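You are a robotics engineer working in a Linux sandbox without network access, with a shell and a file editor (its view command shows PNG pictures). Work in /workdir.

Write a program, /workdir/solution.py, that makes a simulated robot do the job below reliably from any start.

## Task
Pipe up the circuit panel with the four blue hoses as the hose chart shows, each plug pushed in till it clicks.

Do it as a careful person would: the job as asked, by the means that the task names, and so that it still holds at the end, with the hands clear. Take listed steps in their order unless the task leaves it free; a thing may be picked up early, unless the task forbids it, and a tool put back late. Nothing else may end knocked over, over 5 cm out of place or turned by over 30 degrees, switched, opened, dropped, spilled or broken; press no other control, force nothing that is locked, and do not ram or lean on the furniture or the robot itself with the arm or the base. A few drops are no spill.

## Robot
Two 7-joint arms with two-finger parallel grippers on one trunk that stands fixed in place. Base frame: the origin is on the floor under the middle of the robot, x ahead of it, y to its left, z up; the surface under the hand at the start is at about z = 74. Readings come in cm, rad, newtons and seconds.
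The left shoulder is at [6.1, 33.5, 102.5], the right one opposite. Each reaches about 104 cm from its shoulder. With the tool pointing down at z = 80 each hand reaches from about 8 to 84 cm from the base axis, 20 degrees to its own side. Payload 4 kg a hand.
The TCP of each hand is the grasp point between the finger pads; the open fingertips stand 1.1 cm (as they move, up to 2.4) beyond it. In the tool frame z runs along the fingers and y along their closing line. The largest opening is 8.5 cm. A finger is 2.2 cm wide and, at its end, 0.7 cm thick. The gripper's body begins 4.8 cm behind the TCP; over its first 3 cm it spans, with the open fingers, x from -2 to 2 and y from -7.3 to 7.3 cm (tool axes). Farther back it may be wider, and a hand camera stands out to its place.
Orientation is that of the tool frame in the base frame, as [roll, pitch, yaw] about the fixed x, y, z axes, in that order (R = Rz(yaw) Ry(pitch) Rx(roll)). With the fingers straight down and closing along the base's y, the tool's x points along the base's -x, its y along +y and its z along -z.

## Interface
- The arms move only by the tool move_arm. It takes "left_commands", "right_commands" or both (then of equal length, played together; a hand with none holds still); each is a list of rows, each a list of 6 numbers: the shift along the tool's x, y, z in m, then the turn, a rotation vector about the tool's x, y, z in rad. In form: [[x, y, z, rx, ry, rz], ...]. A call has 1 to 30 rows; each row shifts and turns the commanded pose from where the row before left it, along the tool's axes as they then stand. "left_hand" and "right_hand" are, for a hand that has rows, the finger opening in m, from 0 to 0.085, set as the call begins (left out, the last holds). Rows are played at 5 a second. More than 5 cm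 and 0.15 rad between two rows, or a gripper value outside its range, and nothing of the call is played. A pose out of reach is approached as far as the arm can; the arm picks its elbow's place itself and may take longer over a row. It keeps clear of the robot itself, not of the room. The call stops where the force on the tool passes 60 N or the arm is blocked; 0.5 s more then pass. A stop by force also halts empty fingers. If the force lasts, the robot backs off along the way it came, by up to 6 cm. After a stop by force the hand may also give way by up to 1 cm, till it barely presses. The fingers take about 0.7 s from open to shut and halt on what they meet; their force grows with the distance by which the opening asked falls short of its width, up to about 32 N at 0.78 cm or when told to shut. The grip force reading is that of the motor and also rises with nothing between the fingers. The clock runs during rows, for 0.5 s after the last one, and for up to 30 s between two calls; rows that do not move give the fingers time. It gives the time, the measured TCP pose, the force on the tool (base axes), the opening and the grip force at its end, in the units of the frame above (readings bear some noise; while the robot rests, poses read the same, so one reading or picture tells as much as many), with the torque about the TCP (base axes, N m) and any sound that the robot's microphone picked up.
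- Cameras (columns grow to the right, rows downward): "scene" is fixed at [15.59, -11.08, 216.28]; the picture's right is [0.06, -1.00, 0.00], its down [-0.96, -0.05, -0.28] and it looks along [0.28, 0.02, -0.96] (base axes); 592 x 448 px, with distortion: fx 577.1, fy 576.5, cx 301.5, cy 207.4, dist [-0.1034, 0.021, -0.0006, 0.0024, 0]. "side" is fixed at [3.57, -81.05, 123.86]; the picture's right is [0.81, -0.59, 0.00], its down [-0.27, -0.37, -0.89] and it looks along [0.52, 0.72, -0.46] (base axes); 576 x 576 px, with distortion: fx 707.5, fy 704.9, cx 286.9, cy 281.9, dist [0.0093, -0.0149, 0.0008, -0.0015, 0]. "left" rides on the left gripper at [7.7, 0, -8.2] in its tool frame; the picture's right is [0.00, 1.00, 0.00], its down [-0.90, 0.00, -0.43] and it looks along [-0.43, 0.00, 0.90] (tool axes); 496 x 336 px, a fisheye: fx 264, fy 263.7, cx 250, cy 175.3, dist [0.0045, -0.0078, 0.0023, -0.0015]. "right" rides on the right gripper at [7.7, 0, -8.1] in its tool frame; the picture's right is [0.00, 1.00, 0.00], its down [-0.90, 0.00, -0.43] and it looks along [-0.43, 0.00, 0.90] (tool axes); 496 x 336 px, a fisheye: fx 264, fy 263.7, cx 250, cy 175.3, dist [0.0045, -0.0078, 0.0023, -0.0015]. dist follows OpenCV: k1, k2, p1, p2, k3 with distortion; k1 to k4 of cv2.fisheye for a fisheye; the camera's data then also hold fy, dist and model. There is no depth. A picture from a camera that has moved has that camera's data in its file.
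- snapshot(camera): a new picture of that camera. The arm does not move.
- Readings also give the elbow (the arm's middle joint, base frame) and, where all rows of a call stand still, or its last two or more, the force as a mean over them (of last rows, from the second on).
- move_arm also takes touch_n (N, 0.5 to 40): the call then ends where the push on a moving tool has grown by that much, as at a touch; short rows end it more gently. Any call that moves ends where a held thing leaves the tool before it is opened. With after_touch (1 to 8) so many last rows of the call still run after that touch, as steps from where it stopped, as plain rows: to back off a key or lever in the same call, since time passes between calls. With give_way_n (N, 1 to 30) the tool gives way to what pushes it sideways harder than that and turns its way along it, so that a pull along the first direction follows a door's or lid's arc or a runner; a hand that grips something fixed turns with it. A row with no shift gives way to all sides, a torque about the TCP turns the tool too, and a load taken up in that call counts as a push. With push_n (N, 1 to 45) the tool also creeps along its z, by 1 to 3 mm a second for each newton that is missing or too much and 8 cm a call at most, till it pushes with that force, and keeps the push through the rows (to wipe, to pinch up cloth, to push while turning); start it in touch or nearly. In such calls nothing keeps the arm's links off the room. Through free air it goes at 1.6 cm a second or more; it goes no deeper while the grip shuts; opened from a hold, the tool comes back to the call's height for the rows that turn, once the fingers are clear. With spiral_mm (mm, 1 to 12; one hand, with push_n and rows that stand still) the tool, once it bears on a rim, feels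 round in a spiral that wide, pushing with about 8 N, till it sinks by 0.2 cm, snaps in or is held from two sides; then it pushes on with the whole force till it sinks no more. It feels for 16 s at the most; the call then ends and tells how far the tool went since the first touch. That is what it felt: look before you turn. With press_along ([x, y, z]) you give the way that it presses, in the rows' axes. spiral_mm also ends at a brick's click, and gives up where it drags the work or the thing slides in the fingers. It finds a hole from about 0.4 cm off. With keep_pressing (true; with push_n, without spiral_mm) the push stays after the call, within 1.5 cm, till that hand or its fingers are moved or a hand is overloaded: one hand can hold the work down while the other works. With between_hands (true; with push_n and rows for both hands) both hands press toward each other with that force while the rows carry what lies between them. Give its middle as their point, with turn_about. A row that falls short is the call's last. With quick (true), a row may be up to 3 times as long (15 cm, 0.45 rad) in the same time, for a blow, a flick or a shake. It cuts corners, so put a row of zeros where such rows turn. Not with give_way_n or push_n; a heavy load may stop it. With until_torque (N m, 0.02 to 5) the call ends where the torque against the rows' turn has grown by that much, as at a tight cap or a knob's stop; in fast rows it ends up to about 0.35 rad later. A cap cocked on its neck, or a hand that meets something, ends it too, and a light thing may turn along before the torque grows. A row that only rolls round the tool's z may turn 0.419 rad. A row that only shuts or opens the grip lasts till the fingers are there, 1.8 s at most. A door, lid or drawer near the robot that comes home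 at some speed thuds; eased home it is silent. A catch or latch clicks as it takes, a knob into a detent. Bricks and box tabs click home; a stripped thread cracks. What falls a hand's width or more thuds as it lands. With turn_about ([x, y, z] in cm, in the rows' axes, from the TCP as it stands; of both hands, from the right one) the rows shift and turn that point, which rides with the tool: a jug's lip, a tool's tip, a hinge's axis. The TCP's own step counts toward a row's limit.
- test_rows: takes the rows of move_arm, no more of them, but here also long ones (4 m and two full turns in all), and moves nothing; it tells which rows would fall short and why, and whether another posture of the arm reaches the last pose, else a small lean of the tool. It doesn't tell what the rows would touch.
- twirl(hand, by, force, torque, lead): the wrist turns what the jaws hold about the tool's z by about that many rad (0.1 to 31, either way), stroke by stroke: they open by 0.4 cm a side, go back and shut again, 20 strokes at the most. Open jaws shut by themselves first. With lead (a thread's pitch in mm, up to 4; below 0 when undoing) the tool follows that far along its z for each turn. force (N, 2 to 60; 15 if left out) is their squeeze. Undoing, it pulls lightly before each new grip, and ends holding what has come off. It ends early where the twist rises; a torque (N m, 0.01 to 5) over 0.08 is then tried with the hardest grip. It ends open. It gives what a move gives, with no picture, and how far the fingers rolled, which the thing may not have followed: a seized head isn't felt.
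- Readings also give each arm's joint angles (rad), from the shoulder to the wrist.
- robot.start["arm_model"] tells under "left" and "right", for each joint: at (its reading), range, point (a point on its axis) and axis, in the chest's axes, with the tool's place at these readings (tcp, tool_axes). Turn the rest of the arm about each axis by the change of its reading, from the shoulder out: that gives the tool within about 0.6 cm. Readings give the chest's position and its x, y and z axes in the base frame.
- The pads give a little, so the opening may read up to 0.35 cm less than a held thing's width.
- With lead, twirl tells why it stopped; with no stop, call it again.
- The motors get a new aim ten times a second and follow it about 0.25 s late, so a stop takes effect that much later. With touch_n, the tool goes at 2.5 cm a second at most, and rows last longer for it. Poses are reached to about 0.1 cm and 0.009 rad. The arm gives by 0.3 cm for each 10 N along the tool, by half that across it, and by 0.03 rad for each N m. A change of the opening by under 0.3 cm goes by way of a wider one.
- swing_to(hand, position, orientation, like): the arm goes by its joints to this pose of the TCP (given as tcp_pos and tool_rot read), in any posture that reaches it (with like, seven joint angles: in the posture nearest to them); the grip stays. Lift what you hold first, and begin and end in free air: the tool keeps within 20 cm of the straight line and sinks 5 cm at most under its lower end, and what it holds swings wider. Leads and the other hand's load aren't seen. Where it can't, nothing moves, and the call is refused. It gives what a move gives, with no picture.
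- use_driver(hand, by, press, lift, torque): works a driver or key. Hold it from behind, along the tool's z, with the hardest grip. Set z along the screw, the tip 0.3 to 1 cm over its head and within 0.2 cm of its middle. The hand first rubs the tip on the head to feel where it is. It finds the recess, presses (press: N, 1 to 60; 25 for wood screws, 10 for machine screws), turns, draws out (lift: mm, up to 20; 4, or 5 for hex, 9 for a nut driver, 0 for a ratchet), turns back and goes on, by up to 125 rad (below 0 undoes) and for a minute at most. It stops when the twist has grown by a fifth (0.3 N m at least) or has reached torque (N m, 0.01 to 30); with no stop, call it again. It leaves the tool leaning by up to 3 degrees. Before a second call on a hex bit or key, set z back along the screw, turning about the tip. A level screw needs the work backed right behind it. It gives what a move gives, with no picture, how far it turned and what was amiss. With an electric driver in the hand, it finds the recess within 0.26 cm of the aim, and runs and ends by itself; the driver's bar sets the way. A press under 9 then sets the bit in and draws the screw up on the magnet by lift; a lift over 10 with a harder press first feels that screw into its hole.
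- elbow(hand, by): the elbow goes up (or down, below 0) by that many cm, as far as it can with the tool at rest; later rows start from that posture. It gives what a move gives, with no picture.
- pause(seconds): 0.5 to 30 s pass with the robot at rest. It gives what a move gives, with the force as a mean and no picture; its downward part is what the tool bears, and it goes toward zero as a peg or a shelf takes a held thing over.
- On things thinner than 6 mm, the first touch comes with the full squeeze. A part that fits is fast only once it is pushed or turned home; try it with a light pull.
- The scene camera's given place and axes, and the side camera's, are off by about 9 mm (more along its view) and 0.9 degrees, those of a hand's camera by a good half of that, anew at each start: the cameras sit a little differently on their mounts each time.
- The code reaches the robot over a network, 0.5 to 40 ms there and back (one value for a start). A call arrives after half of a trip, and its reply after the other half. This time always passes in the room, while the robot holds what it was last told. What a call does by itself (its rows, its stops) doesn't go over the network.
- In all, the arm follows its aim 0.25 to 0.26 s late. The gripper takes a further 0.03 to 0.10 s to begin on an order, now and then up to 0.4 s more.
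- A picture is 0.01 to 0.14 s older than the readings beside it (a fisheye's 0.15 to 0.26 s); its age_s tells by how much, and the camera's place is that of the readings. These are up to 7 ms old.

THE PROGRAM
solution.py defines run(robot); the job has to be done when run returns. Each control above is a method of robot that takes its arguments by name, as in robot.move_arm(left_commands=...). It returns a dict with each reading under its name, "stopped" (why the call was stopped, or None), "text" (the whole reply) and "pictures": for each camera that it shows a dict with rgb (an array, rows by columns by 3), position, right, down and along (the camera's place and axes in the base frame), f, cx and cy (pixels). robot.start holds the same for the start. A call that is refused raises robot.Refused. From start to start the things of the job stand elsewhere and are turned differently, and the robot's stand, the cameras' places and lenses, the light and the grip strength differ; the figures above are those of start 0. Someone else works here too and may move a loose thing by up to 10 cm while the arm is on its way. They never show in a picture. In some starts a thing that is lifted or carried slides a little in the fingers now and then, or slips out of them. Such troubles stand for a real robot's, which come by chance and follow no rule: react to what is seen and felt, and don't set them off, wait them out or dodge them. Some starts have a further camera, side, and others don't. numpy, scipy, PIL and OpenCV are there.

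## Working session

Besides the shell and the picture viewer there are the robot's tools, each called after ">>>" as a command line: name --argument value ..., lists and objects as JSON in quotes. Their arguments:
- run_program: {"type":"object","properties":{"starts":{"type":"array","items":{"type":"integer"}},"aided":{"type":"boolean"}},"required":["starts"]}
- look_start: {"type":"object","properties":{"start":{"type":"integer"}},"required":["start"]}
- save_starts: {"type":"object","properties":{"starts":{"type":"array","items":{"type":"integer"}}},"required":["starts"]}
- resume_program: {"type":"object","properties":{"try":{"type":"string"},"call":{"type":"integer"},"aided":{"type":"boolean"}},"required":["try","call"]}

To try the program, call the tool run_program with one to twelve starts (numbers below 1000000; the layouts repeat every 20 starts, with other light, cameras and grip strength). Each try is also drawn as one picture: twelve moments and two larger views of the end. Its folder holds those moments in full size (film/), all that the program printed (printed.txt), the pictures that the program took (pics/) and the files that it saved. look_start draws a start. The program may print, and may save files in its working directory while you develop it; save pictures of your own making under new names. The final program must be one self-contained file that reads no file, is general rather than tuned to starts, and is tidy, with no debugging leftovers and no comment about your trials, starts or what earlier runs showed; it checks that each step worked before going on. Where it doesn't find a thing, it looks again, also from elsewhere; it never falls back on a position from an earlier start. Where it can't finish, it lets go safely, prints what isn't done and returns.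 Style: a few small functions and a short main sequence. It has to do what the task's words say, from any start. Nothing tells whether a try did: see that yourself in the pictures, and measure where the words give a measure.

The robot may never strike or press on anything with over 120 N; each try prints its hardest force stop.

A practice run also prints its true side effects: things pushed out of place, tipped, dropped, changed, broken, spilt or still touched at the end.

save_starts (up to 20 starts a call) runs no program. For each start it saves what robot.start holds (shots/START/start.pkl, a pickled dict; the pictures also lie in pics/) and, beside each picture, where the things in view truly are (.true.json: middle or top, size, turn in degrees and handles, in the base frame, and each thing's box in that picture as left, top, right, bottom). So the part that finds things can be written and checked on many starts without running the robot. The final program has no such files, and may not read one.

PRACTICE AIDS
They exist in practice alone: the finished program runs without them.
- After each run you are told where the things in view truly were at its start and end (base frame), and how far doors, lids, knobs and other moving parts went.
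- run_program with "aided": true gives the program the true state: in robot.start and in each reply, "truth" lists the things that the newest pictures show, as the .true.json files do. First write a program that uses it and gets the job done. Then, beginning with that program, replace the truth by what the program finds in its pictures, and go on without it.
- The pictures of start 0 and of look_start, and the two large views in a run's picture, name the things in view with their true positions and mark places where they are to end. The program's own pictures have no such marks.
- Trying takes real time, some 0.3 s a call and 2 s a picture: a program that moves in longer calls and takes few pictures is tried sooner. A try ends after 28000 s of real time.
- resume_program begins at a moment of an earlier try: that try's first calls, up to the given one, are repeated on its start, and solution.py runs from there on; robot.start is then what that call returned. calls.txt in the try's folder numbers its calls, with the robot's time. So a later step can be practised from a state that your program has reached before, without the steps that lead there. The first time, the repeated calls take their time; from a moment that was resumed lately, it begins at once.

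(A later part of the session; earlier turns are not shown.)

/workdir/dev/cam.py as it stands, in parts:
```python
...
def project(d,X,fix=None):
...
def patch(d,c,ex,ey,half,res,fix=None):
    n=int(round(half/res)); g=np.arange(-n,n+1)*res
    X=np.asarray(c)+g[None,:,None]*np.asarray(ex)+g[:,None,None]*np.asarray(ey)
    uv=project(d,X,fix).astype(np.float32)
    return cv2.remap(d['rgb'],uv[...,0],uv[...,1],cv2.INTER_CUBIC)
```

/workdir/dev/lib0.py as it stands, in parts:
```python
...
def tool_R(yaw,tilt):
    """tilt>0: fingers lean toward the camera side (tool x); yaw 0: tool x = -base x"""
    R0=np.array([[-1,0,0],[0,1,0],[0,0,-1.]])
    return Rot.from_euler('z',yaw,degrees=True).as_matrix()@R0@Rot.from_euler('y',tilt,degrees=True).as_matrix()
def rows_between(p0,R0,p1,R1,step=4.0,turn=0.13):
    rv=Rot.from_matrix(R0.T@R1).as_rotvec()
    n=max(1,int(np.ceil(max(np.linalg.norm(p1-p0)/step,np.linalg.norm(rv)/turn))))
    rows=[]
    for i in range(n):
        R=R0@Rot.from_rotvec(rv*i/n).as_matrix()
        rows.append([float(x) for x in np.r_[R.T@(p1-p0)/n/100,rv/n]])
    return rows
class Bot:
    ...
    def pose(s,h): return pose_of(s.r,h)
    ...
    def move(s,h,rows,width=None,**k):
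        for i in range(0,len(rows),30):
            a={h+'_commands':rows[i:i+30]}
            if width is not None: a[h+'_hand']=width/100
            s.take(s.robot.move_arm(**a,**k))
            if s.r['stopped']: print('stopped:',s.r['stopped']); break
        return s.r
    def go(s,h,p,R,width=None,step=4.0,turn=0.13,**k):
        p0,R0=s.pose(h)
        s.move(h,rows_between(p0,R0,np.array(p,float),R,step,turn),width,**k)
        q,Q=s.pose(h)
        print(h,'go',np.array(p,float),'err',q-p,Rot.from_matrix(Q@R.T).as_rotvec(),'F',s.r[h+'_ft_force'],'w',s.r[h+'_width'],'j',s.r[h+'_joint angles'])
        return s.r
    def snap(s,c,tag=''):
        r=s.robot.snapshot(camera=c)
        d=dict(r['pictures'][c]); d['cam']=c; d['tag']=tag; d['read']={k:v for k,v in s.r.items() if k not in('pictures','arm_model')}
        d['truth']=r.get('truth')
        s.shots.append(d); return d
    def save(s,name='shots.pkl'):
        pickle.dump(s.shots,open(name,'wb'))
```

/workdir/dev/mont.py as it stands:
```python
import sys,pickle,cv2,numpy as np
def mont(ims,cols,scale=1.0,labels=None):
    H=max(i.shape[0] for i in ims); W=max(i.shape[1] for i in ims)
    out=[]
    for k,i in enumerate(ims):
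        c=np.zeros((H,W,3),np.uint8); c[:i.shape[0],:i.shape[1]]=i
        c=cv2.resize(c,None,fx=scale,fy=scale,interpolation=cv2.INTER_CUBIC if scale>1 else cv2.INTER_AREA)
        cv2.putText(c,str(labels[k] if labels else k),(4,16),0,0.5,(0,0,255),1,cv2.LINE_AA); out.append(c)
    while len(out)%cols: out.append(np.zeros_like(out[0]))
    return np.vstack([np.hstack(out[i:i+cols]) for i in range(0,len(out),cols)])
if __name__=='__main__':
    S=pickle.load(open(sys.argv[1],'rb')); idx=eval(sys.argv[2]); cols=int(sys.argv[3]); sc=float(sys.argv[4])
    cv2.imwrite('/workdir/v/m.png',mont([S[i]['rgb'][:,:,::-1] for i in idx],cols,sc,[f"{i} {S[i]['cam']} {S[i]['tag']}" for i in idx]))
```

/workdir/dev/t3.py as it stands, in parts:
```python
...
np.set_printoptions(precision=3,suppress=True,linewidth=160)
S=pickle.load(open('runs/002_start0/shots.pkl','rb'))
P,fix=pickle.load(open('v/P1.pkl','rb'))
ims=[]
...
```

View /workdir/v/m.png

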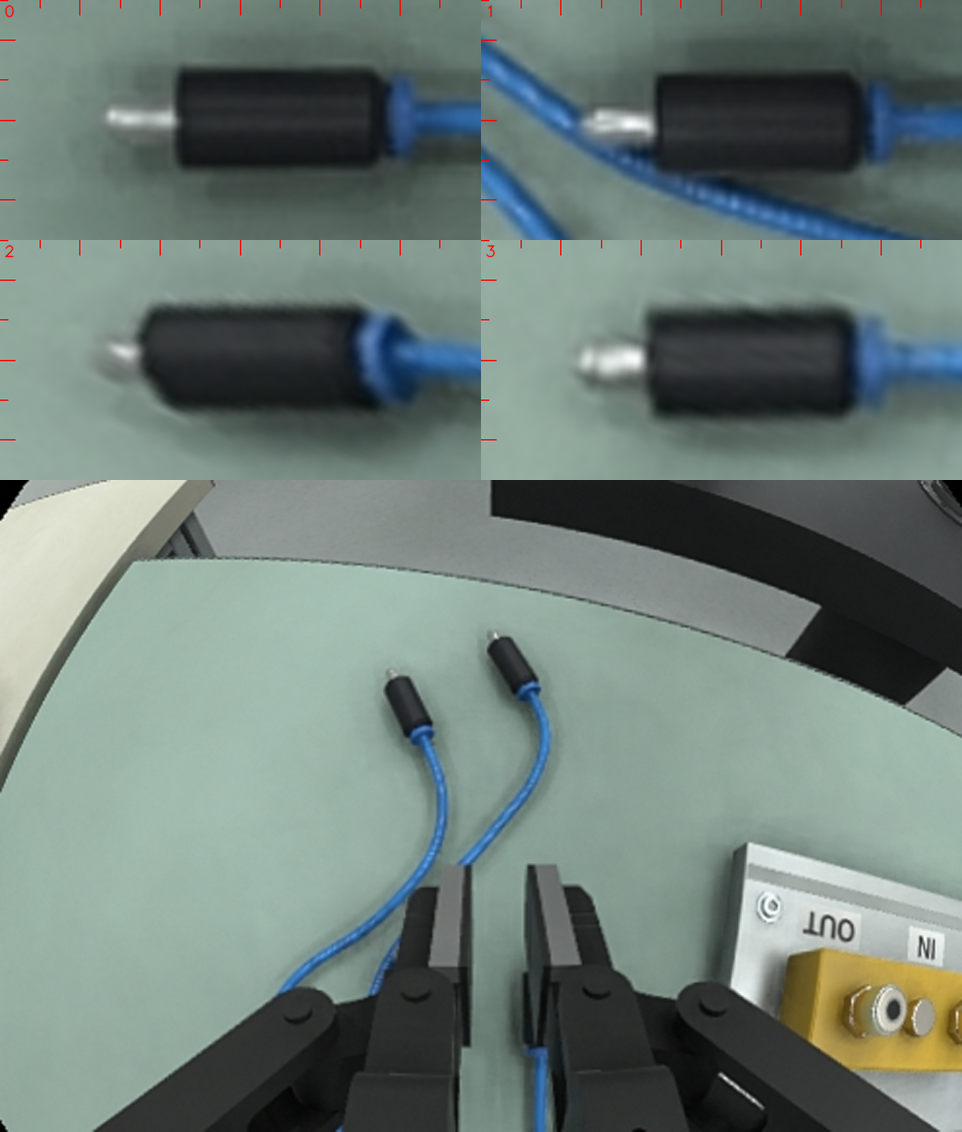

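```bash
cd /workdir; cat > dev/exp2.py <<'EOF'
def show(b,h):
    r=b.r; print('   ',r['time_s'],r[h+'_tcp_pos'],'F',r[h+'_ft_force'],'M',r[h+'_moment'],'w',r[h+'_width'],'g',r[h+'_grip_force'],r['stopped'],[l for l in r['text'].split('\n') if not l.startswith(('left_','right_','chest','time_s'))])
def plugs(d):
    return [(t['centre'],t['yaw'],t['tilt']) for t in d['truth'] if t['name']=='hose plug'] if isinstance(d['truth'],list) else d['truth']
def run(robot):
    b=Bot(robot); h='right'
    b.go('left',[40,25,105],tool_R(0,0))
    dl=14; ax=np.array([np.cos(np.radians(dl)),np.sin(np.radians(dl)),0])
    c=np.array([48.2,-36.5,74.65])
    R=tool_R(dl,45)
    corner=c+ax*0.7; corner[2]=74.1
    tcp=corner-R@np.array([-1.1,0,2.4])
    b.go(h,tcp+[0,0,6],R,width=3.0)
    b.go(h,tcp+[0,0,0.6],R,step=1.5)
    b.go(h,tcp+[0,0,0.6],R)
    b.snap(h,'above')
    b.go(h,tcp+[0,0,-0.5],R,step=0.1,touch_n=3); show(b,h)
    b.move(h,[[0]*6]*3); show(b,h)
    b.go(h,tcp,R); show(b,h)
    b.move(h,[[0]*6],width=0); show(b,h)
    p,R=b.pose(h)
    tip=R.T@(c-ax*1.8-p); axis=R.T@(-ax); print('tip',tip,axis)
    print(plugs(b.snap(h,'shut')))
    b.go(h,tcp+[0,0,12],R,step=2); show(b,h)
    print(plugs(b.snap(h,'lifted')))
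    port=np.array([47.174,-25.799,79.66])
    R2=tool_R(-60,-45)
    p0,R0=b.pose(h)
    rows=rows_between(p0,R0,port+[0,0,8]-R2@tip,R2)
    t=robot.test_rows(right_commands=rows); print(t)
    b.go(h,port+[0,0,8]-R2@tip,R2); show(b,h)
    print(plugs(b.snap(h,'turned'))); b.snap('side')
    b.go(h,port+[0,0,0.5]-R2@tip,R2,step=2)
    b.go(h,port+[0,0,0.5]-R2@tip,R2); show(b,h)
    print(plugs(b.snap(h,'over'))); b.snap('side')
    for k in range(10):
        p0,R0=b.pose(h)
        b.move(h,[list(np.r_[R0.T@np.array([0,0,-0.002]),0,0,0]),[0]*6,[0]*6,[0]*6]); show(b,h)
        if k in (3,6): print(plugs(b.snap(h,'down%d'%k)))
        if b.r[h+'_ft_force'][2]>30: break
    print(plugs(b.snap(h,'end'))); b.snap('side')
    b.move(h,[[0]*6],width=3); show(b,h)
    p0,R0=b.pose(h)
    b.go(h,p0-R0[:,2]*8,R0,step=2)
    print(plugs(b.snap(h,'off'))); b.snap('side')
    b.save()
EOF
cat dev/lib0.py dev/exp2.py > solution.py
```

```text
(no output)
```

>>> run_program --starts '[0]' --aided true

```text
start 0: the program ran to its end; ended at 35 s after 38 calls; force stops 0; side effects: none; picture: runs/003_start0/film.png
truly, at the start (base frame, cm): air hose middle [53.7, 35.9, 74.3]; hose plug middle [40.6, 34.7, 74.6], turned -74.0 degrees; hose plug middle [41.9, 30.0, 74.6], turned -74.0 degrees; air hose middle [50.2, 23.9, 74.3]; hose plug middle [37.1, 23.1, 74.6], turned -76.0 degrees; hose plug middle [38.3, 18.5, 74.6], turned -76.0 degrees; air hose middle [61.3, -35.7, 74.3]; hose plug middle [48.2, -36.5, 74.6], turned -76.0 degrees; hose plug middle [49.4, -41.1, 74.6], turned -76.0 degrees; air hose middle [48.2, -42.4, 74.3]; hose plug middle [35.2, -40.8, 74.6], turned -50.0 degrees; hose plug middle [38.2, -44.5, 74.6], turned -50.0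 degrees; hose chart middle [83.8, -10.6, 87.3], turned -81.0 degrees
truly, at the end (base frame, cm): air hose middle [53.7, 35.9, 74.3]; hose plug middle [40.6, 34.7, 74.6], turned -74.0 degrees; hose plug middle [41.9, 30.0, 74.6], turned -74.0 degrees; air hose middle [50.2, 23.9, 74.3]; hose plug middle [37.1, 23.1, 74.6], turned -76.0 degrees; hose plug middle [38.3, 18.5, 74.6], turned -76.0 degrees; air hose middle [57.4, -30.1, 77.8]; hose plug middle [47.1, -25.8, 80.4], turned -148.0 degrees; hose plug middle [49.4, -41.2, 74.6], turned -78.0 degrees; air hose middle [48.2, -42.5, 74.3]; hose plug middle [35.2, -40.8, 74.6], turned -50.0 degrees; hose plug middle [38.2, -44.5, 74.6], turned -50.0 degrees; hose chart middle [83.8, -10.6, 87.3], turned -81.0 degrees
 2.2] M [-0.08, 0.01, 0.0] w 1.32 g 31.5 None ["right joints allow a turn about the tool's z of: [5.585, -2.793]"]
[([40.6, 34.7, 74.6], -74.0, 90), ([41.9, 30.0, 74.6], -74.0, 90), ([37.1, 23.1, 74.6], -76.0, 90), ([38.3, 18.5, 74.6], -76.0, 90), ([47.2, -25.8, 81.2], -149.0, 1), ([49.4, -41.2, 74.6], -78.0, 90), ([35.2, -40.8, 74.6], -50.0, 90), ([38.2, -44.5, 74.6], -50.0, 90)]
    25.4 [46.22, -24.14, 82.71] F [-0.7, -0.5, 3.7] M [-0.08, -0.02, -0.01] w 1.32 g 31.4 None ["right joints allow a turn about the tool's z of: [5.585, -2.793]"]
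    26.7 [46.21, -24.16, 82.57] F [-2.5, 0.8, 5.7] M [-0.1, 0.04, -0.01] w 1.32 g 31.8 None ["right joints allow a turn about the tool's z of: [5.585, -2.793]"]
    28.1 [46.2, -24.13, 82.44] F [-4.0, -0.6, 7.4] M [-0.17, 0.04, -0.06] w 1.32 g 31.8 None ["right joints allow a turn about the tool's z of: [5.585, -2.793]"]
[([40.6, 34.7, 74.6], -74.0, 90), ([41.9, 30.0, 74.6], -74.0, 90), ([37.1, 23.1, 74.6], -76.0, 90), ([38.3, 18.5, 74.6], -76.0, 90), ([47.2, -25.8, 80.9], -148.0, 1), ([49.4, -41.2, 74.6], -78.0, 90), ([35.2, -40.8, 74.6], -50.0, 90), ([38.2, -44.5, 74.6], -50.0, 90)]
    29.4 [46.21, -24.13, 82.37] F [-2.8, 0.5, 11.2] M [-0.21, 0.04, -0.1] w 1.32 g 32.0 None ["right joints allow a turn about the tool's z of: [5.585, -2.793]"]
    30.7 [46.22, -24.13, 82.05] F [-2.8, -1.2, 8.4] M [-0.17, 0.01, -0.06] w 1.32 g 32.0 None ["right joints allow a turn about the tool's z of: [5.585, -2.793]", 'heard: snap']
    32.0 [46.2, -24.13, 81.98] F [-4.8, -1.6, 10.8] M [-0.18, 0.02, -0.07] w 1.32 g 31.9 None ["right joints allow a turn about the tool's z of: [5.585, -2.793]"]
[([40.6, 34.7, 74.6], -74.0, 90), ([41.9, 30.0, 74.6], -74.0, 90), ([37.1, 23.1, 74.6], -76.0, 90), ([38.3, 18.5, 74.6], -76.0, 90), ([47.1, -25.8, 80.4], -148.0, 1), ([49.4, -41.2, 74.6], -78.0, 90), ([35.2, -40.8, 74.6], -50.0, 90), ([38.2, -44.5, 74.6], -50.0, 90)]
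    33.8 [46.2, -24.12, 81.97] F [0.1, -0.3, -0.2] M [0.02, 0.02, 0.03] w 2.97 g 0.0 None ["right joints allow a turn about the tool's z of: [5.585, -2.793]"]
right go [ 43.364 -19.169  87.578] err [ 0.096 -0.021 -0.288] [0.01  0.001 0.001] F [0.6, 0.0, 0.4] w 2.97 j [0.754, 0.667, -0.194, 1.929, 0.927, 1.168, 0.511]
[([40.6, 34.7, 74.6], -74.0, 90), ([41.9, 30.0, 74.6], -74.0, 90), ([37.1, 23.1, 74.6], -76.0, 90), ([38.3, 18.5, 74.6], -76.0, 90), ([47.1, -25.8, 80.4], -148.0, 1), ([49.4, -41.2, 74.6], -78.0, 90), ([35.2, -40.8, 74.6], -50.0, 90), ([38.2, -44.5, 74.6], -50.0, 90)]
```

```bash
cd /workdir; sed -e 's/\[(\[40.6, 34.7, 74.6\], -74.0, 90), (\[41.9, 30.0, 74.6\], -74.0, 90), (\[37.1, 23.1, 74.6\], -76.0, 90), (\[38.3, 18.5, 74.6\], -76.0, 90),//' -e 's/joints allow a turn about the tool.s z of//' runs/003_start0/printed.txt | head -32 | cut -c1-420; python3 - <<'EOF'
import sys; sys.path.insert(0,'dev')
from mont import mont; import pickle,cv2
S=pickle.load(open('runs/003_start0/shots.pkl','rb'))
a=[d for d in S if d['cam']=='right']; s=[d for d in S if d['cam']=='side']
A=mont([d['rgb'][100:300,150:350,::-1] for d in a],5,1.6,[d['tag'] for d in a])
B=mont([d['rgb'][120:520,140:540,::-1] for d in s],4,1.0)
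import numpy as np
cv2.imwrite('v/m.png',np.vstack([A,B]))
EOF
```

```text
left go [ 40.  25. 105.] err [-0.04  0.06  0.05] [-0.001 -0.     0.002] F [-0.1, -0.8, -0.5] w 8.54 j [-0.14, 0.129, -0.415, 1.719, 0.052, 1.304, 2.854]
right go [ 49.771 -36.108  82.575] err [-0.011  0.008  0.055] [ 0.001  0.001 -0.001] F [0.2, -0.9, -0.1] w 2.95 j [-0.279, 1.299, -0.911, 0.955, 0.757, 2.004, 2.902]
right go [ 49.771 -36.108  77.175] err [ 0.009  0.028 -0.175] [-0.002  0.003 -0.001] F [-0.2, -0.1, 0.4] w 2.95 j [-0.272, 1.388, -0.901, 0.948, 0.805, 1.937, 2.897]
right go [ 49.771 -36.108  77.175] err [0.029 0.038 0.105] [-0.001 -0.001 -0.003] F [-0.4, -0.6, -0.4] w 2.95 j [-0.274, 1.382, -0.902, 0.951, 0.803, 1.937, 2.896]
stopped: stopped in row 12 (right hand): the force on the tool changed by as much as was asked; the commanded pose now lies on the row's line, as far along as the tool got
right go [ 49.771 -36.108  76.075] err [-0.021 -0.022  0.365] [-0.001  0.001 -0.001] F [0.3, -1.0, 0.9] w 2.95 j [-0.274, 1.395, -0.897, 0.949, 0.808, 1.927, 2.897]
    8.6 [49.75, -36.13, 76.44] F [0.3, -1.0, 0.9] M [0.01, 0.03, -0.02] w 2.95 g 0.0 stopped in row 12 (right hand): the force on the tool changed by as much as was asked; the commanded pose now lies on the row's line, as far along as the tool got ["right : [6.283, -0.175]", "stopped in row 12 (right hand): the force on the tool changed by as much as was asked; the commanded pose now lies on the row's line, as far al
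    9.7 [49.75, -36.13, 76.44] F [0.4, 0.1, -0.2] M [-0.01, 0.02, 0.0] w 2.95 g 0.1 None ["right : [6.283, -0.175]"]
right go [ 49.771 -36.108  76.575] err [-0.031  0.028  0.045] [ 0.005 -0.004  0.004] F [0.3, 0.1, 0.1] w 2.95 j [-0.278, 1.389, -0.901, 0.962, 0.808, 1.92, 2.899]
    10.4 [49.74, -36.08, 76.62] F [0.3, 0.1, 0.1] M [0.01, -0.01, 0.0] w 2.95 g 0.1 None ["right : [6.283, -0.175]"]
    11.5 [49.74, -36.07, 76.62] F [0.2, -0.1, -0.2] M [-0.01, -0.01, 0.04] w 1.28 g 31.8 None ["right : [6.283, -0.175]"]
tip [ 1.031 -0.038  3.79 ] [0.711 0.004 0.703]
 ([48.2, -36.4, 74.7], -76.0, 90), ([49.4, -41.1, 74.6], -76.0, 90), ([35.2, -40.8, 74.6], -50.0, 90), ([38.2, -44.5, 74.6], -50.0, 90)]
right go [ 49.771 -36.108  88.575] err [-0.011 -0.032  0.065] [0. 0. 0.] F [0.0, -0.5, 0.0] w 1.28 j [-0.246, 1.173, -0.803, 0.937, 0.639, 2.051, 2.978]
    13.2 [49.76, -36.14, 88.64] F [0.0, -0.5, 0.0] M [0.0, -0.02, -0.03] w 1.28 g 31.7 None ["right : [6.283, 0.0]"]
 ([48.2, -36.5, 86.7], -76.0, 90), ([49.4, -41.2, 74.6], -78.0, 90), ([35.2, -40.8, 74.6], -50.0, 90), ([38.2, -44.5, 74.6], -50.0, 90)]
{'stopped': None, 'text': 'every row is in reach', 'every row is in reach': '', 'truth': [{'name': 'air hose', 'centre': [53.7, 35.9, 74.3], 'corners': [[42.5, 35.2, 74.6], [43.8, 30.6, 74.6], [63.0, 36.5, 74.2], [62.2, 39.9, 74.2]], 'top_z': 74.7}, {'name': 'hose plug', 'centre': [40.6, 34.7, 74.6], 'size': [1.3, 1.3, 3.6], 'yaw': -74.0, 'tilt': 90, 'foot_top_z': [74.0, 75.3]}, {'name': 'hose plug', 'centre': [41.9,
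right go [ 46.231 -24.09   91.069] err [ 0.179  0.04  -0.109] [-0.004  0.     0.004] F [0.0, -0.5, -0.1] w 1.28 j [0.639, 0.564, -0.166, 1.957, 0.962, 1.143, 0.653]
    16.8 [46.41, -24.05, 90.96] F [0.0, -0.5, -0.1] M [-0.01, 0.01, -0.02] w 1.28 g 32.1 None ["right : [5.76, -2.618]"]
 ([47.4, -25.7, 89.4], -148.0, 1), ([49.4, -41.2, 74.6], -78.0, 90), ([35.2, -40.8, 74.6], -50.0, 90), ([38.2, -44.5, 74.6], -50.0, 90)]
right go [ 46.231 -24.09   83.569] err [-0.181  0.01   0.051] [ 0.003  0.001 -0.003] F [-0.4, 0.6, 0.5] w 1.28 j [0.667, 0.721, -0.131, 2.004, 1.054, 1.021, 0.459]
right go [ 46.231 -24.09   83.569] err [-0.061  0.02  -0.019] [ 0.005  0.002 -0.005] F [0.9, -0.1, -1.0] w 1.28 j [0.663, 0.724, -0.129, 2.0, 1.056, 1.021, 0.461]
    18.8 [46.17, -24.07, 83.55] F [0.9, -0.1, -1.0] M [0.0, -0.01, 0.02] w 1.28 g 32.1 None ["right : [5.585, -2.793]"]
 ([47.1, -25.7, 82.0], -149.0, 1), ([49.4, -41.2, 74.6], -78.0, 90), ([35.2, -40.8, 74.6], -50.0, 90), ([38.2, -44.5, 74.6], -50.0, 90)]
    20.2 [46.3, -24.06, 83.34] F [0.7, -0.8, 0.5] M [-0.02, -0.01, 0.02] w 1.28 g 31.7 None ["right : [5.585, -2.793]"]
    21.5 [46.3, -24.05, 83.13] F [0.2, -0.1, 0.0] M [0.03, 0.02, -0.01] w 1.28 g 32.2 None ["right : [5.585, -2.793]"]
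    22.8 [46.26, -24.14, 82.93] F [-1.9, -2.4, 0.2] M [-0.04, 0.07, -0.04] w 1.32 g 31.9 None ["right : [5.585, -2.793]"]
    24.1 [46.23, -24.15, 82.76] F [-1.0, -0.5, 2.2] M [-0.08, 0.01, 0.0] w 1.32 g 31.5 None ["right : [5.585, -2.793]"]
 ([47.2, -25.8, 81.2], -149.0, 1), ([49.4, -41.2, 74.6], -78.0, 90), ([35.2, -40.8, 74.6], -50.0, 90), ([38.2, -44.5, 74.6], -50.0, 90)]
    25.4 [46.22, -24.14, 82.71] F [-0.7, -0.5, 3.7] M [-0.08, -0.02, -0.01] w 1.32 g 31.4 None ["right : [5.585, -2.793]"]
    26.7 [46.21, -24.16, 82.57] F [-2.5, 0.8, 5.7] M [-0.1, 0.04, -0.01] w 1.32 g 31.8 None ["right : [5.585, -2.793]"]
    28.1 [46.2, -24.13, 82.44] F [-4.0, -0.6, 7.4] M [-0.17, 0.04, -0.06] w 1.32 g 31.8 None ["right : [5.585, -2.793]"]
```

View /workdir/v/m.png

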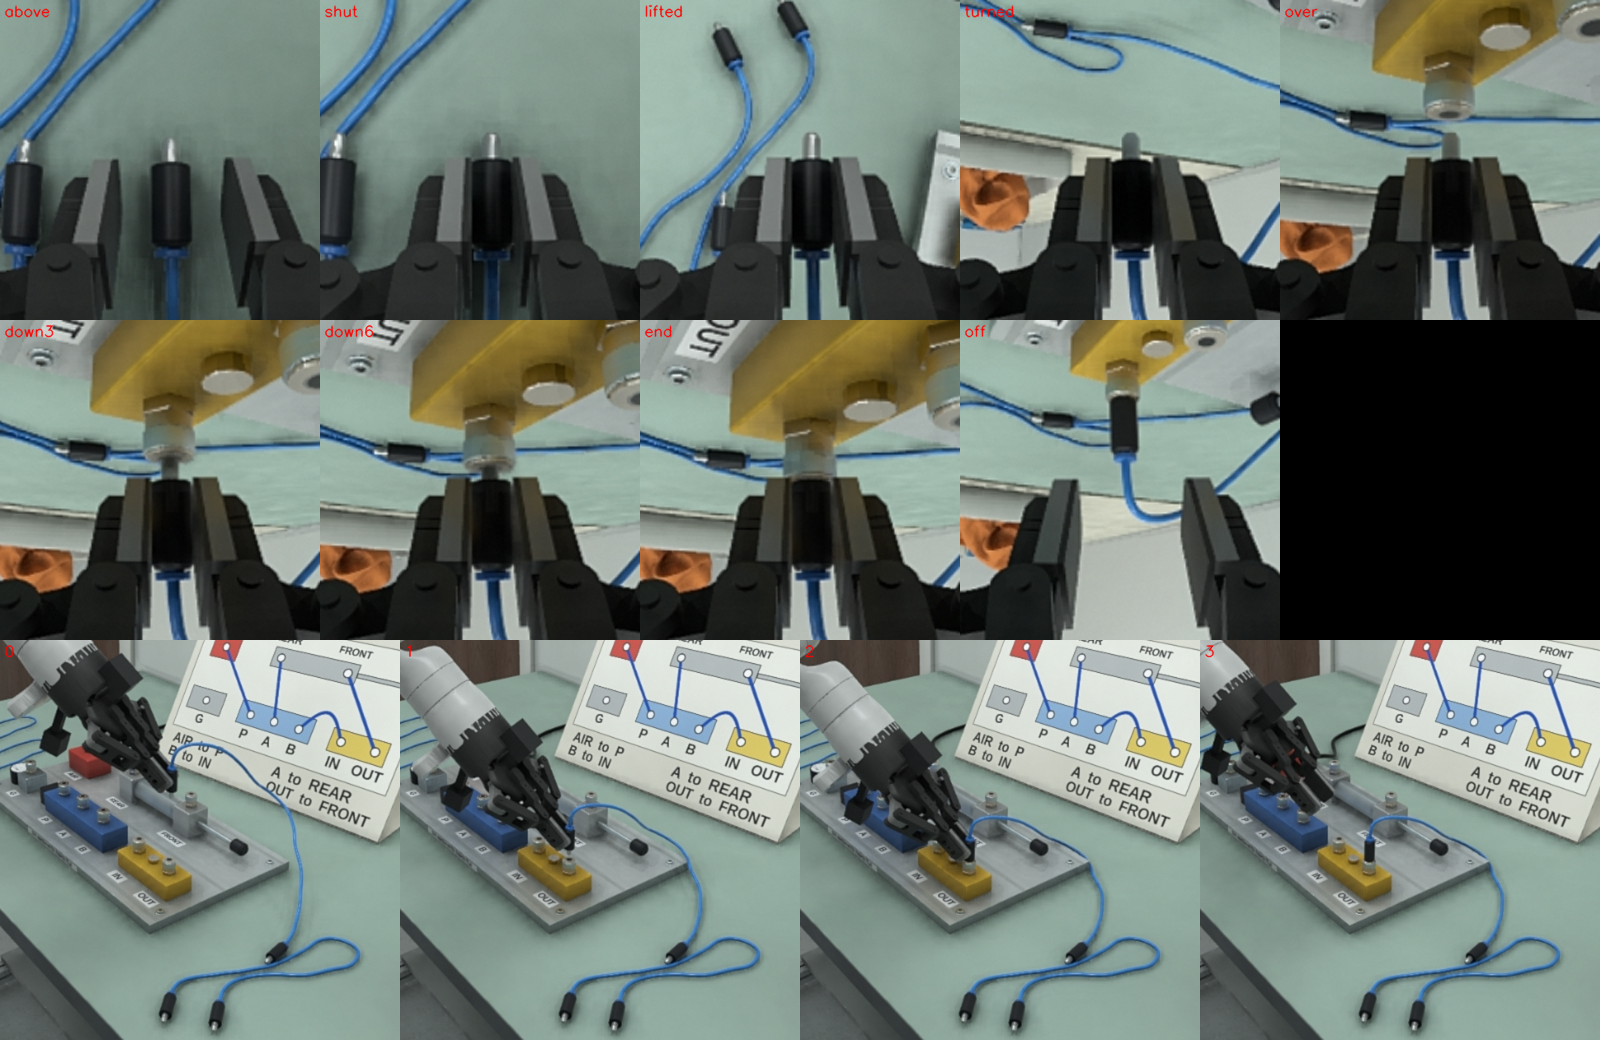

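```bash
cd /workdir
python3 - <<'EOF'
import sys; sys.path.insert(0,'dev')
from cam import *; from mont import mont; import pickle
ims=[]
for s in range(20):
    d=pickle.load(open(f'shots/{s}/start.pkl','rb'))
    ims.append(d['pictures']['right' if s%2 else 'left']['rgb'][:,:,::-1])
cv2.imwrite('v/m.png',mont(ims,4,0.85))
EOF
```

```text
(no output)
```

View /workdir/v/m.png

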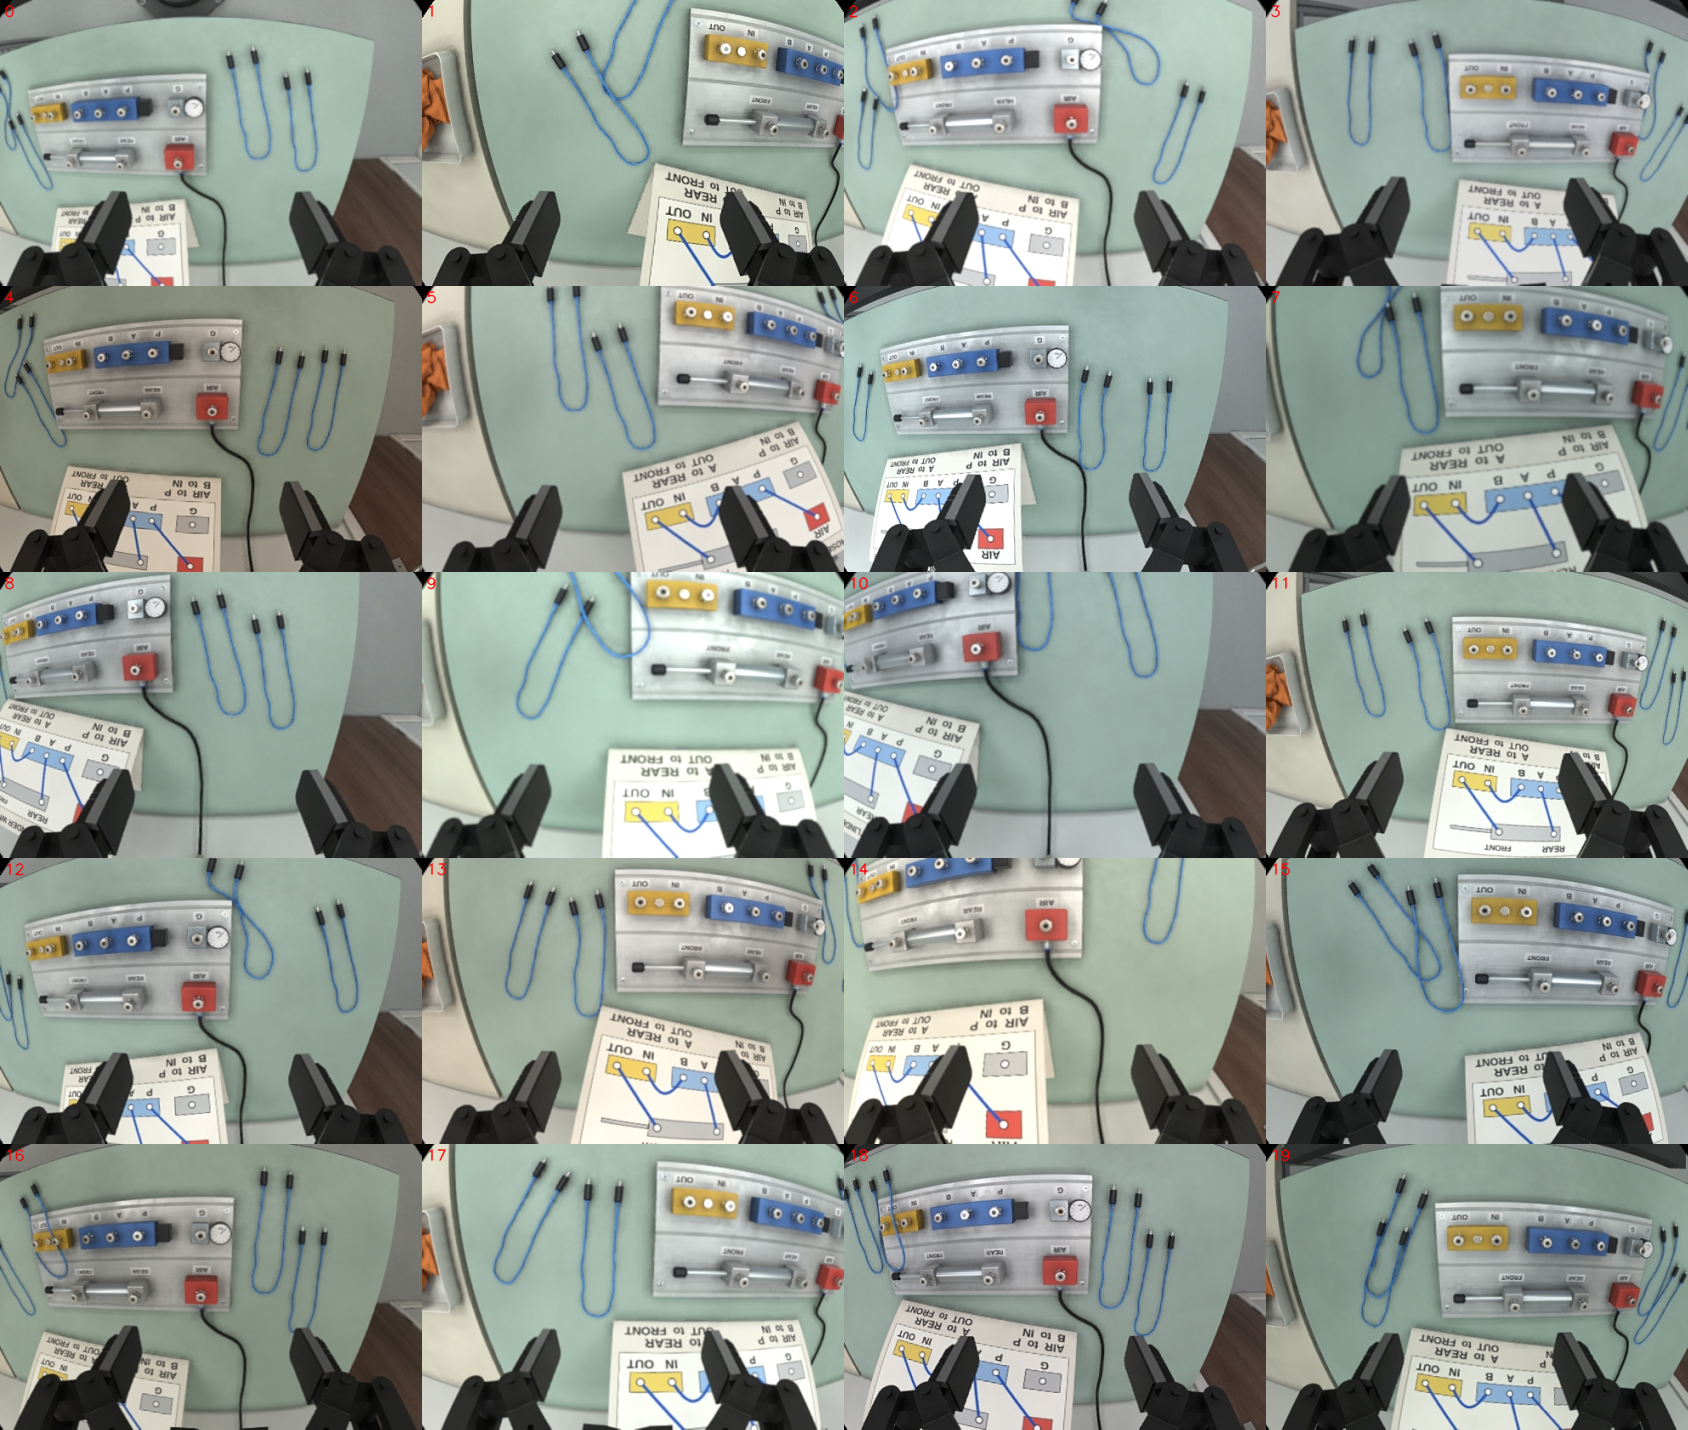

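```bash
cd /workdir; python3 - <<'EOF'
import sys; sys.path.insert(0,'dev')
from cam import *; from mont import mont; import pickle
S=pickle.load(open('runs/002_start0/shots.pkl','rb'))
P,fix=pickle.load(open('v/P1.pkl','rb'))
A=P['A']; ey=(P['P']-P['OUT']); ey[2]=0; ey/=np.linalg.norm(ey); ex=np.cross(ey,[0,0,1])
for n in P: print(n,np.round([(P[n]-A)@ex,(P[n]-A)@ey,P[n][2]-74],2))
def top(d,z,res=0.035):
    gx=np.arange(18,-8,-res); gy=np.arange(24,-24,-res)
    X=np.r_[A[:2],z]+gx[:,None,None]*ex+gy[None,:,None]*ey
    uv=project(d,X,fix).astype(np.float32)
    im=cv2.remap(d['rgb'],uv[...,0],uv[...,1],cv2.INTER_CUBIC)[:,:,::-1].copy()
    for x in range(-8,19,2):
        r=int((18-x)/res); cv2.line(im,(0,r),(im.shape[1],r),(0,0,255) if x%10==0 else (0,200,255),1); cv2.putText(im,str(x),(0,r),0,0.45,(0,0,255),1)
    for y in range(-24,25,2):
        c=int((24-y)/res); cv2.line(im,(c,0),(c,im.shape[0]),(0,0,255) if y%10==0 else (0,200,255),1); cv2.putText(im,str(y),(c,12),0,0.45,(0,0,255),1)
    return im
cv2.imwrite('v/m.png',np.vstack([top(S[0],75.2),top(S[0],78.4)]))
EOF
```

```text
OUT [ -0.   -18.99   5.66]
IN [-1.000e-02 -1.299e+01  5.660e+00]
B [-0.01 -5.    6.25]
A [0.   0.   6.24]
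P [-0.    4.99  6.25]
G [ 0.2  15.31  5.88]
FRONT [10.99 -9.7   7.26]
REAR [11.03  3.31  7.22]
AIR [10.72 15.33  6.61]
```

View /workdir/v/m.png

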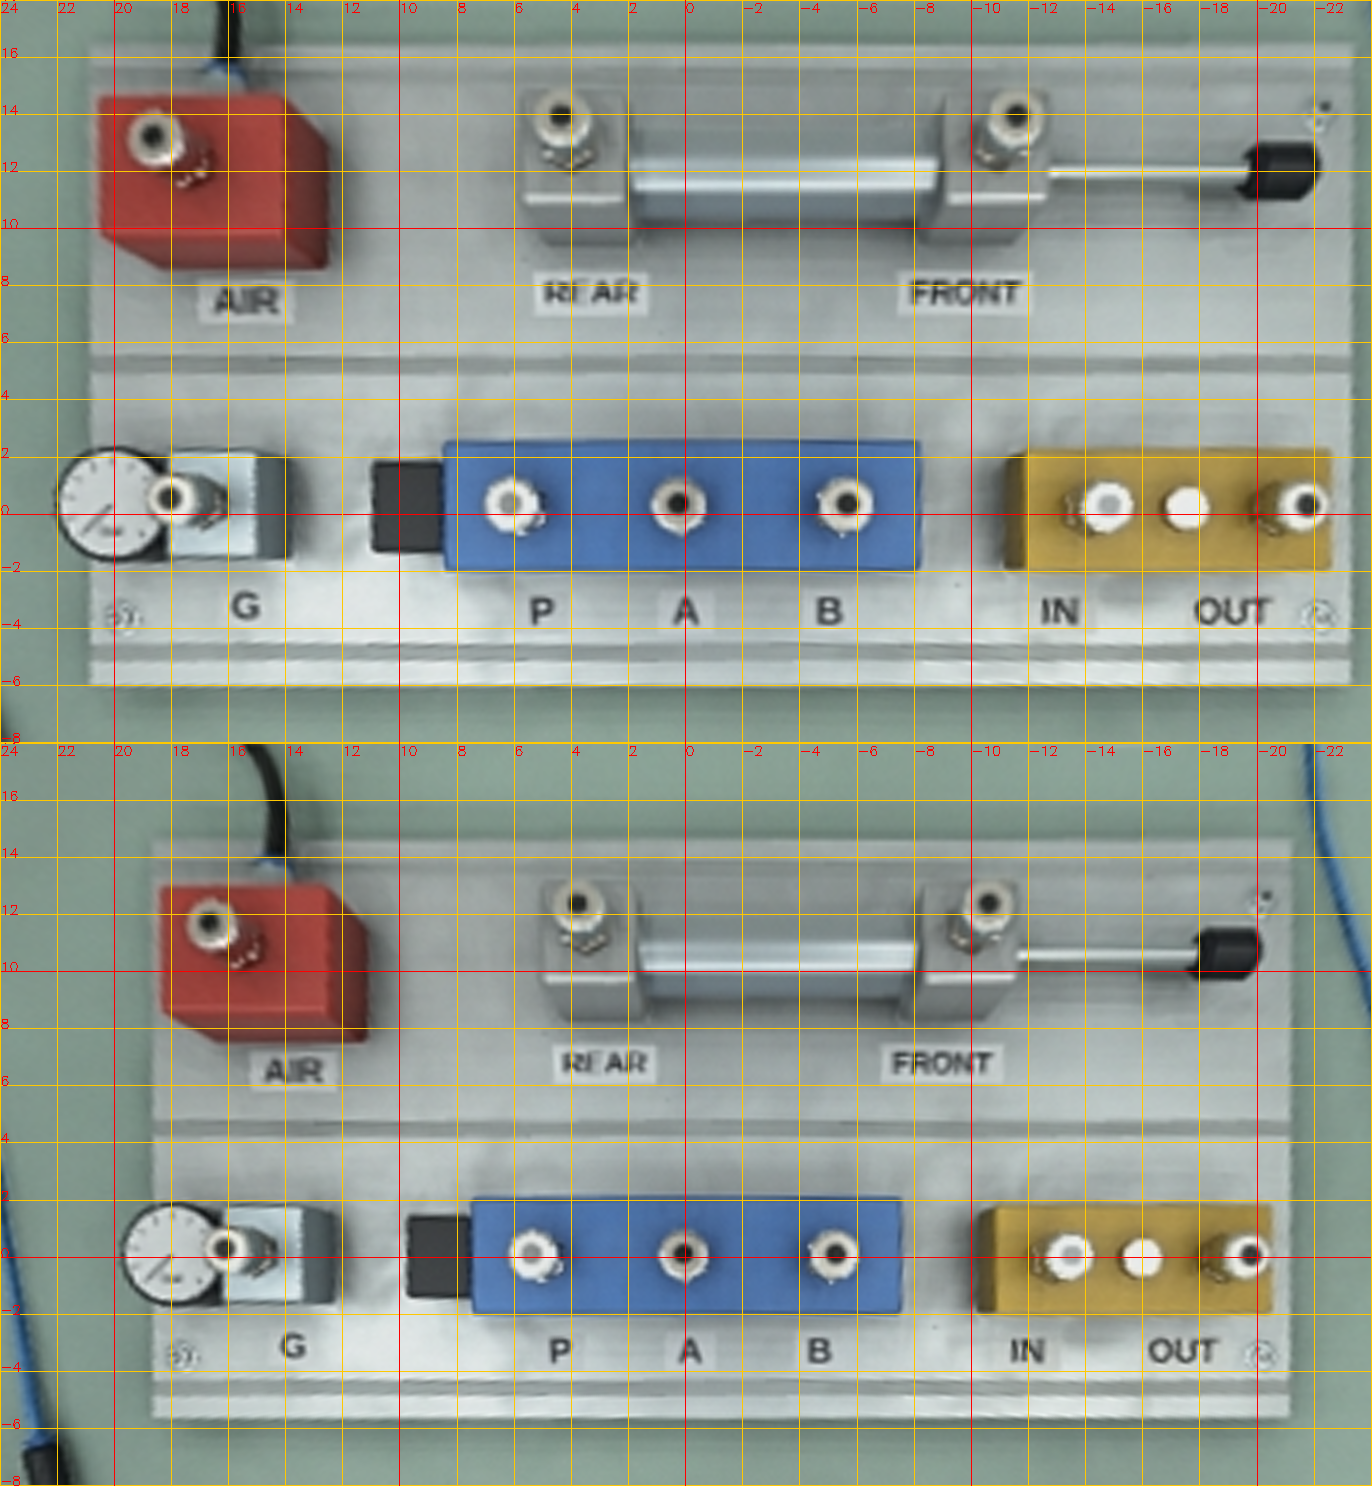

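```bash
cd /workdir; cat > dev/t4.py <<'EOF'
import sys; sys.path.insert(0,'dev')
from cam import *; from mont import mont; import pickle,time
from scipy.optimize import least_squares
np.set_printoptions(precision=2,suppress=True,linewidth=160)
def chroma(rgb):
    l=np.log(rgb.astype(np.float32)+8)
    return l[...,0]-l[...,1], l[...,2]-l[...,1]
def top(d,img,xs,ys,z):
    X=np.stack(np.broadcast_arrays(xs[:,None],ys[None,:],z),-1)
    uv=project(d,X).astype(np.float32)
    return cv2.remap(img,uv[...,0],uv[...,1],cv2.INTER_LINEAR)
BL={'red':(10.7,15.3,2.2,2.8),'blue':(0,0,2,7.5),'yellow':(0,-16,1.8,5)}
def find_panel(pics):
    st=0.5; xs=np.arange(15,75,st); ys=np.arange(-50,50,st)
    maps=[]
    for d in pics:
        a,b=chroma(d['rgb'])
        m=np.stack([(a>0.55)&(b>-0.45),(b>0.25)&(a<-0.25),(b<-0.45)&(a>0)&(a<0.45)],-1).astype(np.float32)
        maps.append(top(d,m,xs,ys,78.4))
    m=np.max(maps,0)
    g=np.arange(-48,49)*st; best=(-1,)
    for yaw in np.radians(np.arange(-30,30.1,1)):
        c,s=np.cos(yaw),np.sin(yaw); u=c*g[:,None]+s*g[None,:]; v=-s*g[:,None]+c*g[None,:]
        sc=0
        for k,(x,y,hx,hy) in enumerate(BL.values()):
            T=((abs(u-x)<hx)&(abs(v-y)<hy)).astype(np.float32); O=((abs(u-x)<hx+2)&(abs(v-y)<hy+2))-T
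            sc=sc+cv2.filter2D(m[...,k],-1,T/T.sum()-O/O.sum(),borderType=cv2.BORDER_CONSTANT)/3
        i,j=np.unravel_index(sc.argmax(),sc.shape)
        if sc[i,j]>best[0]: best=(sc[i,j],xs[i],ys[j],yaw)
    return best
if __name__=='__main__':
  ims=[];out={}
  for s in range(20):
    d=pickle.load(open(f'shots/{s}/start.pkl','rb'))['pictures']
    t=time.time(); b=find_panel([d[c] for c in ('scene','left','right')]); out[s]=b
    print(s,np.array(b[:3]),round(np.degrees(b[3])),round(time.time()-t,2))
    c,sn=np.cos(b[3]),np.sin(b[3])
    ims.append(patch(d['scene'],np.array([b[1]+5*c,b[2]+5*sn,79]),[sn,-c,0],[-c,-sn,0],24,0.12)[90:310,:,::-1].copy())
  cv2.imwrite('v/m.png',mont(ims,4,1)); pickle.dump(out,open('v/coarse.pkl','wb'))
EOF
python3 dev/t4.py
```

```text
0 [ 0.71 46.5  -7.  ] -1 0.32
1 [ 0.71 42.   -7.  ] -1 0.29
2 [ 0.78 37.    4.  ] 1 0.29
3 [ 0.74 41.5  -2.  ] 1 0.29
4 [ 0.64 36.    3.  ] 1 0.29
5 [ 0.71 37.5   3.5 ] -1 0.29
6 [ 0.57 37.5   3.5 ] 0 0.3
7 [ 0.75 42.    3.  ] 1 0.3
8 [ 0.68 36.5   9.  ] 1 0.31
9 [ 0.78 41.5  13.  ] 1 0.29
10 [ 0.66 38.    8.  ] 1 0.28
11 [ 0.69 36.5  -6.5 ] -1 0.29
12 [ 0.67 42.   13.5 ] -1 0.28
13 [ 0.76 37.   13.5 ] 0 0.29
14 [ 0.73 37.5  -1.5 ] -1 0.3
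15 [ 0.66 42.   -2.  ] 1 0.29
16 [ 0.67 41.    0.  ] 1 0.28
17 [ 0.58 42.5   2.5 ] 0 0.29
18 [ 0.74 37.    4.5 ] 1 0.28
19 [ 0.77 37.   13.  ] 0 0.28
```

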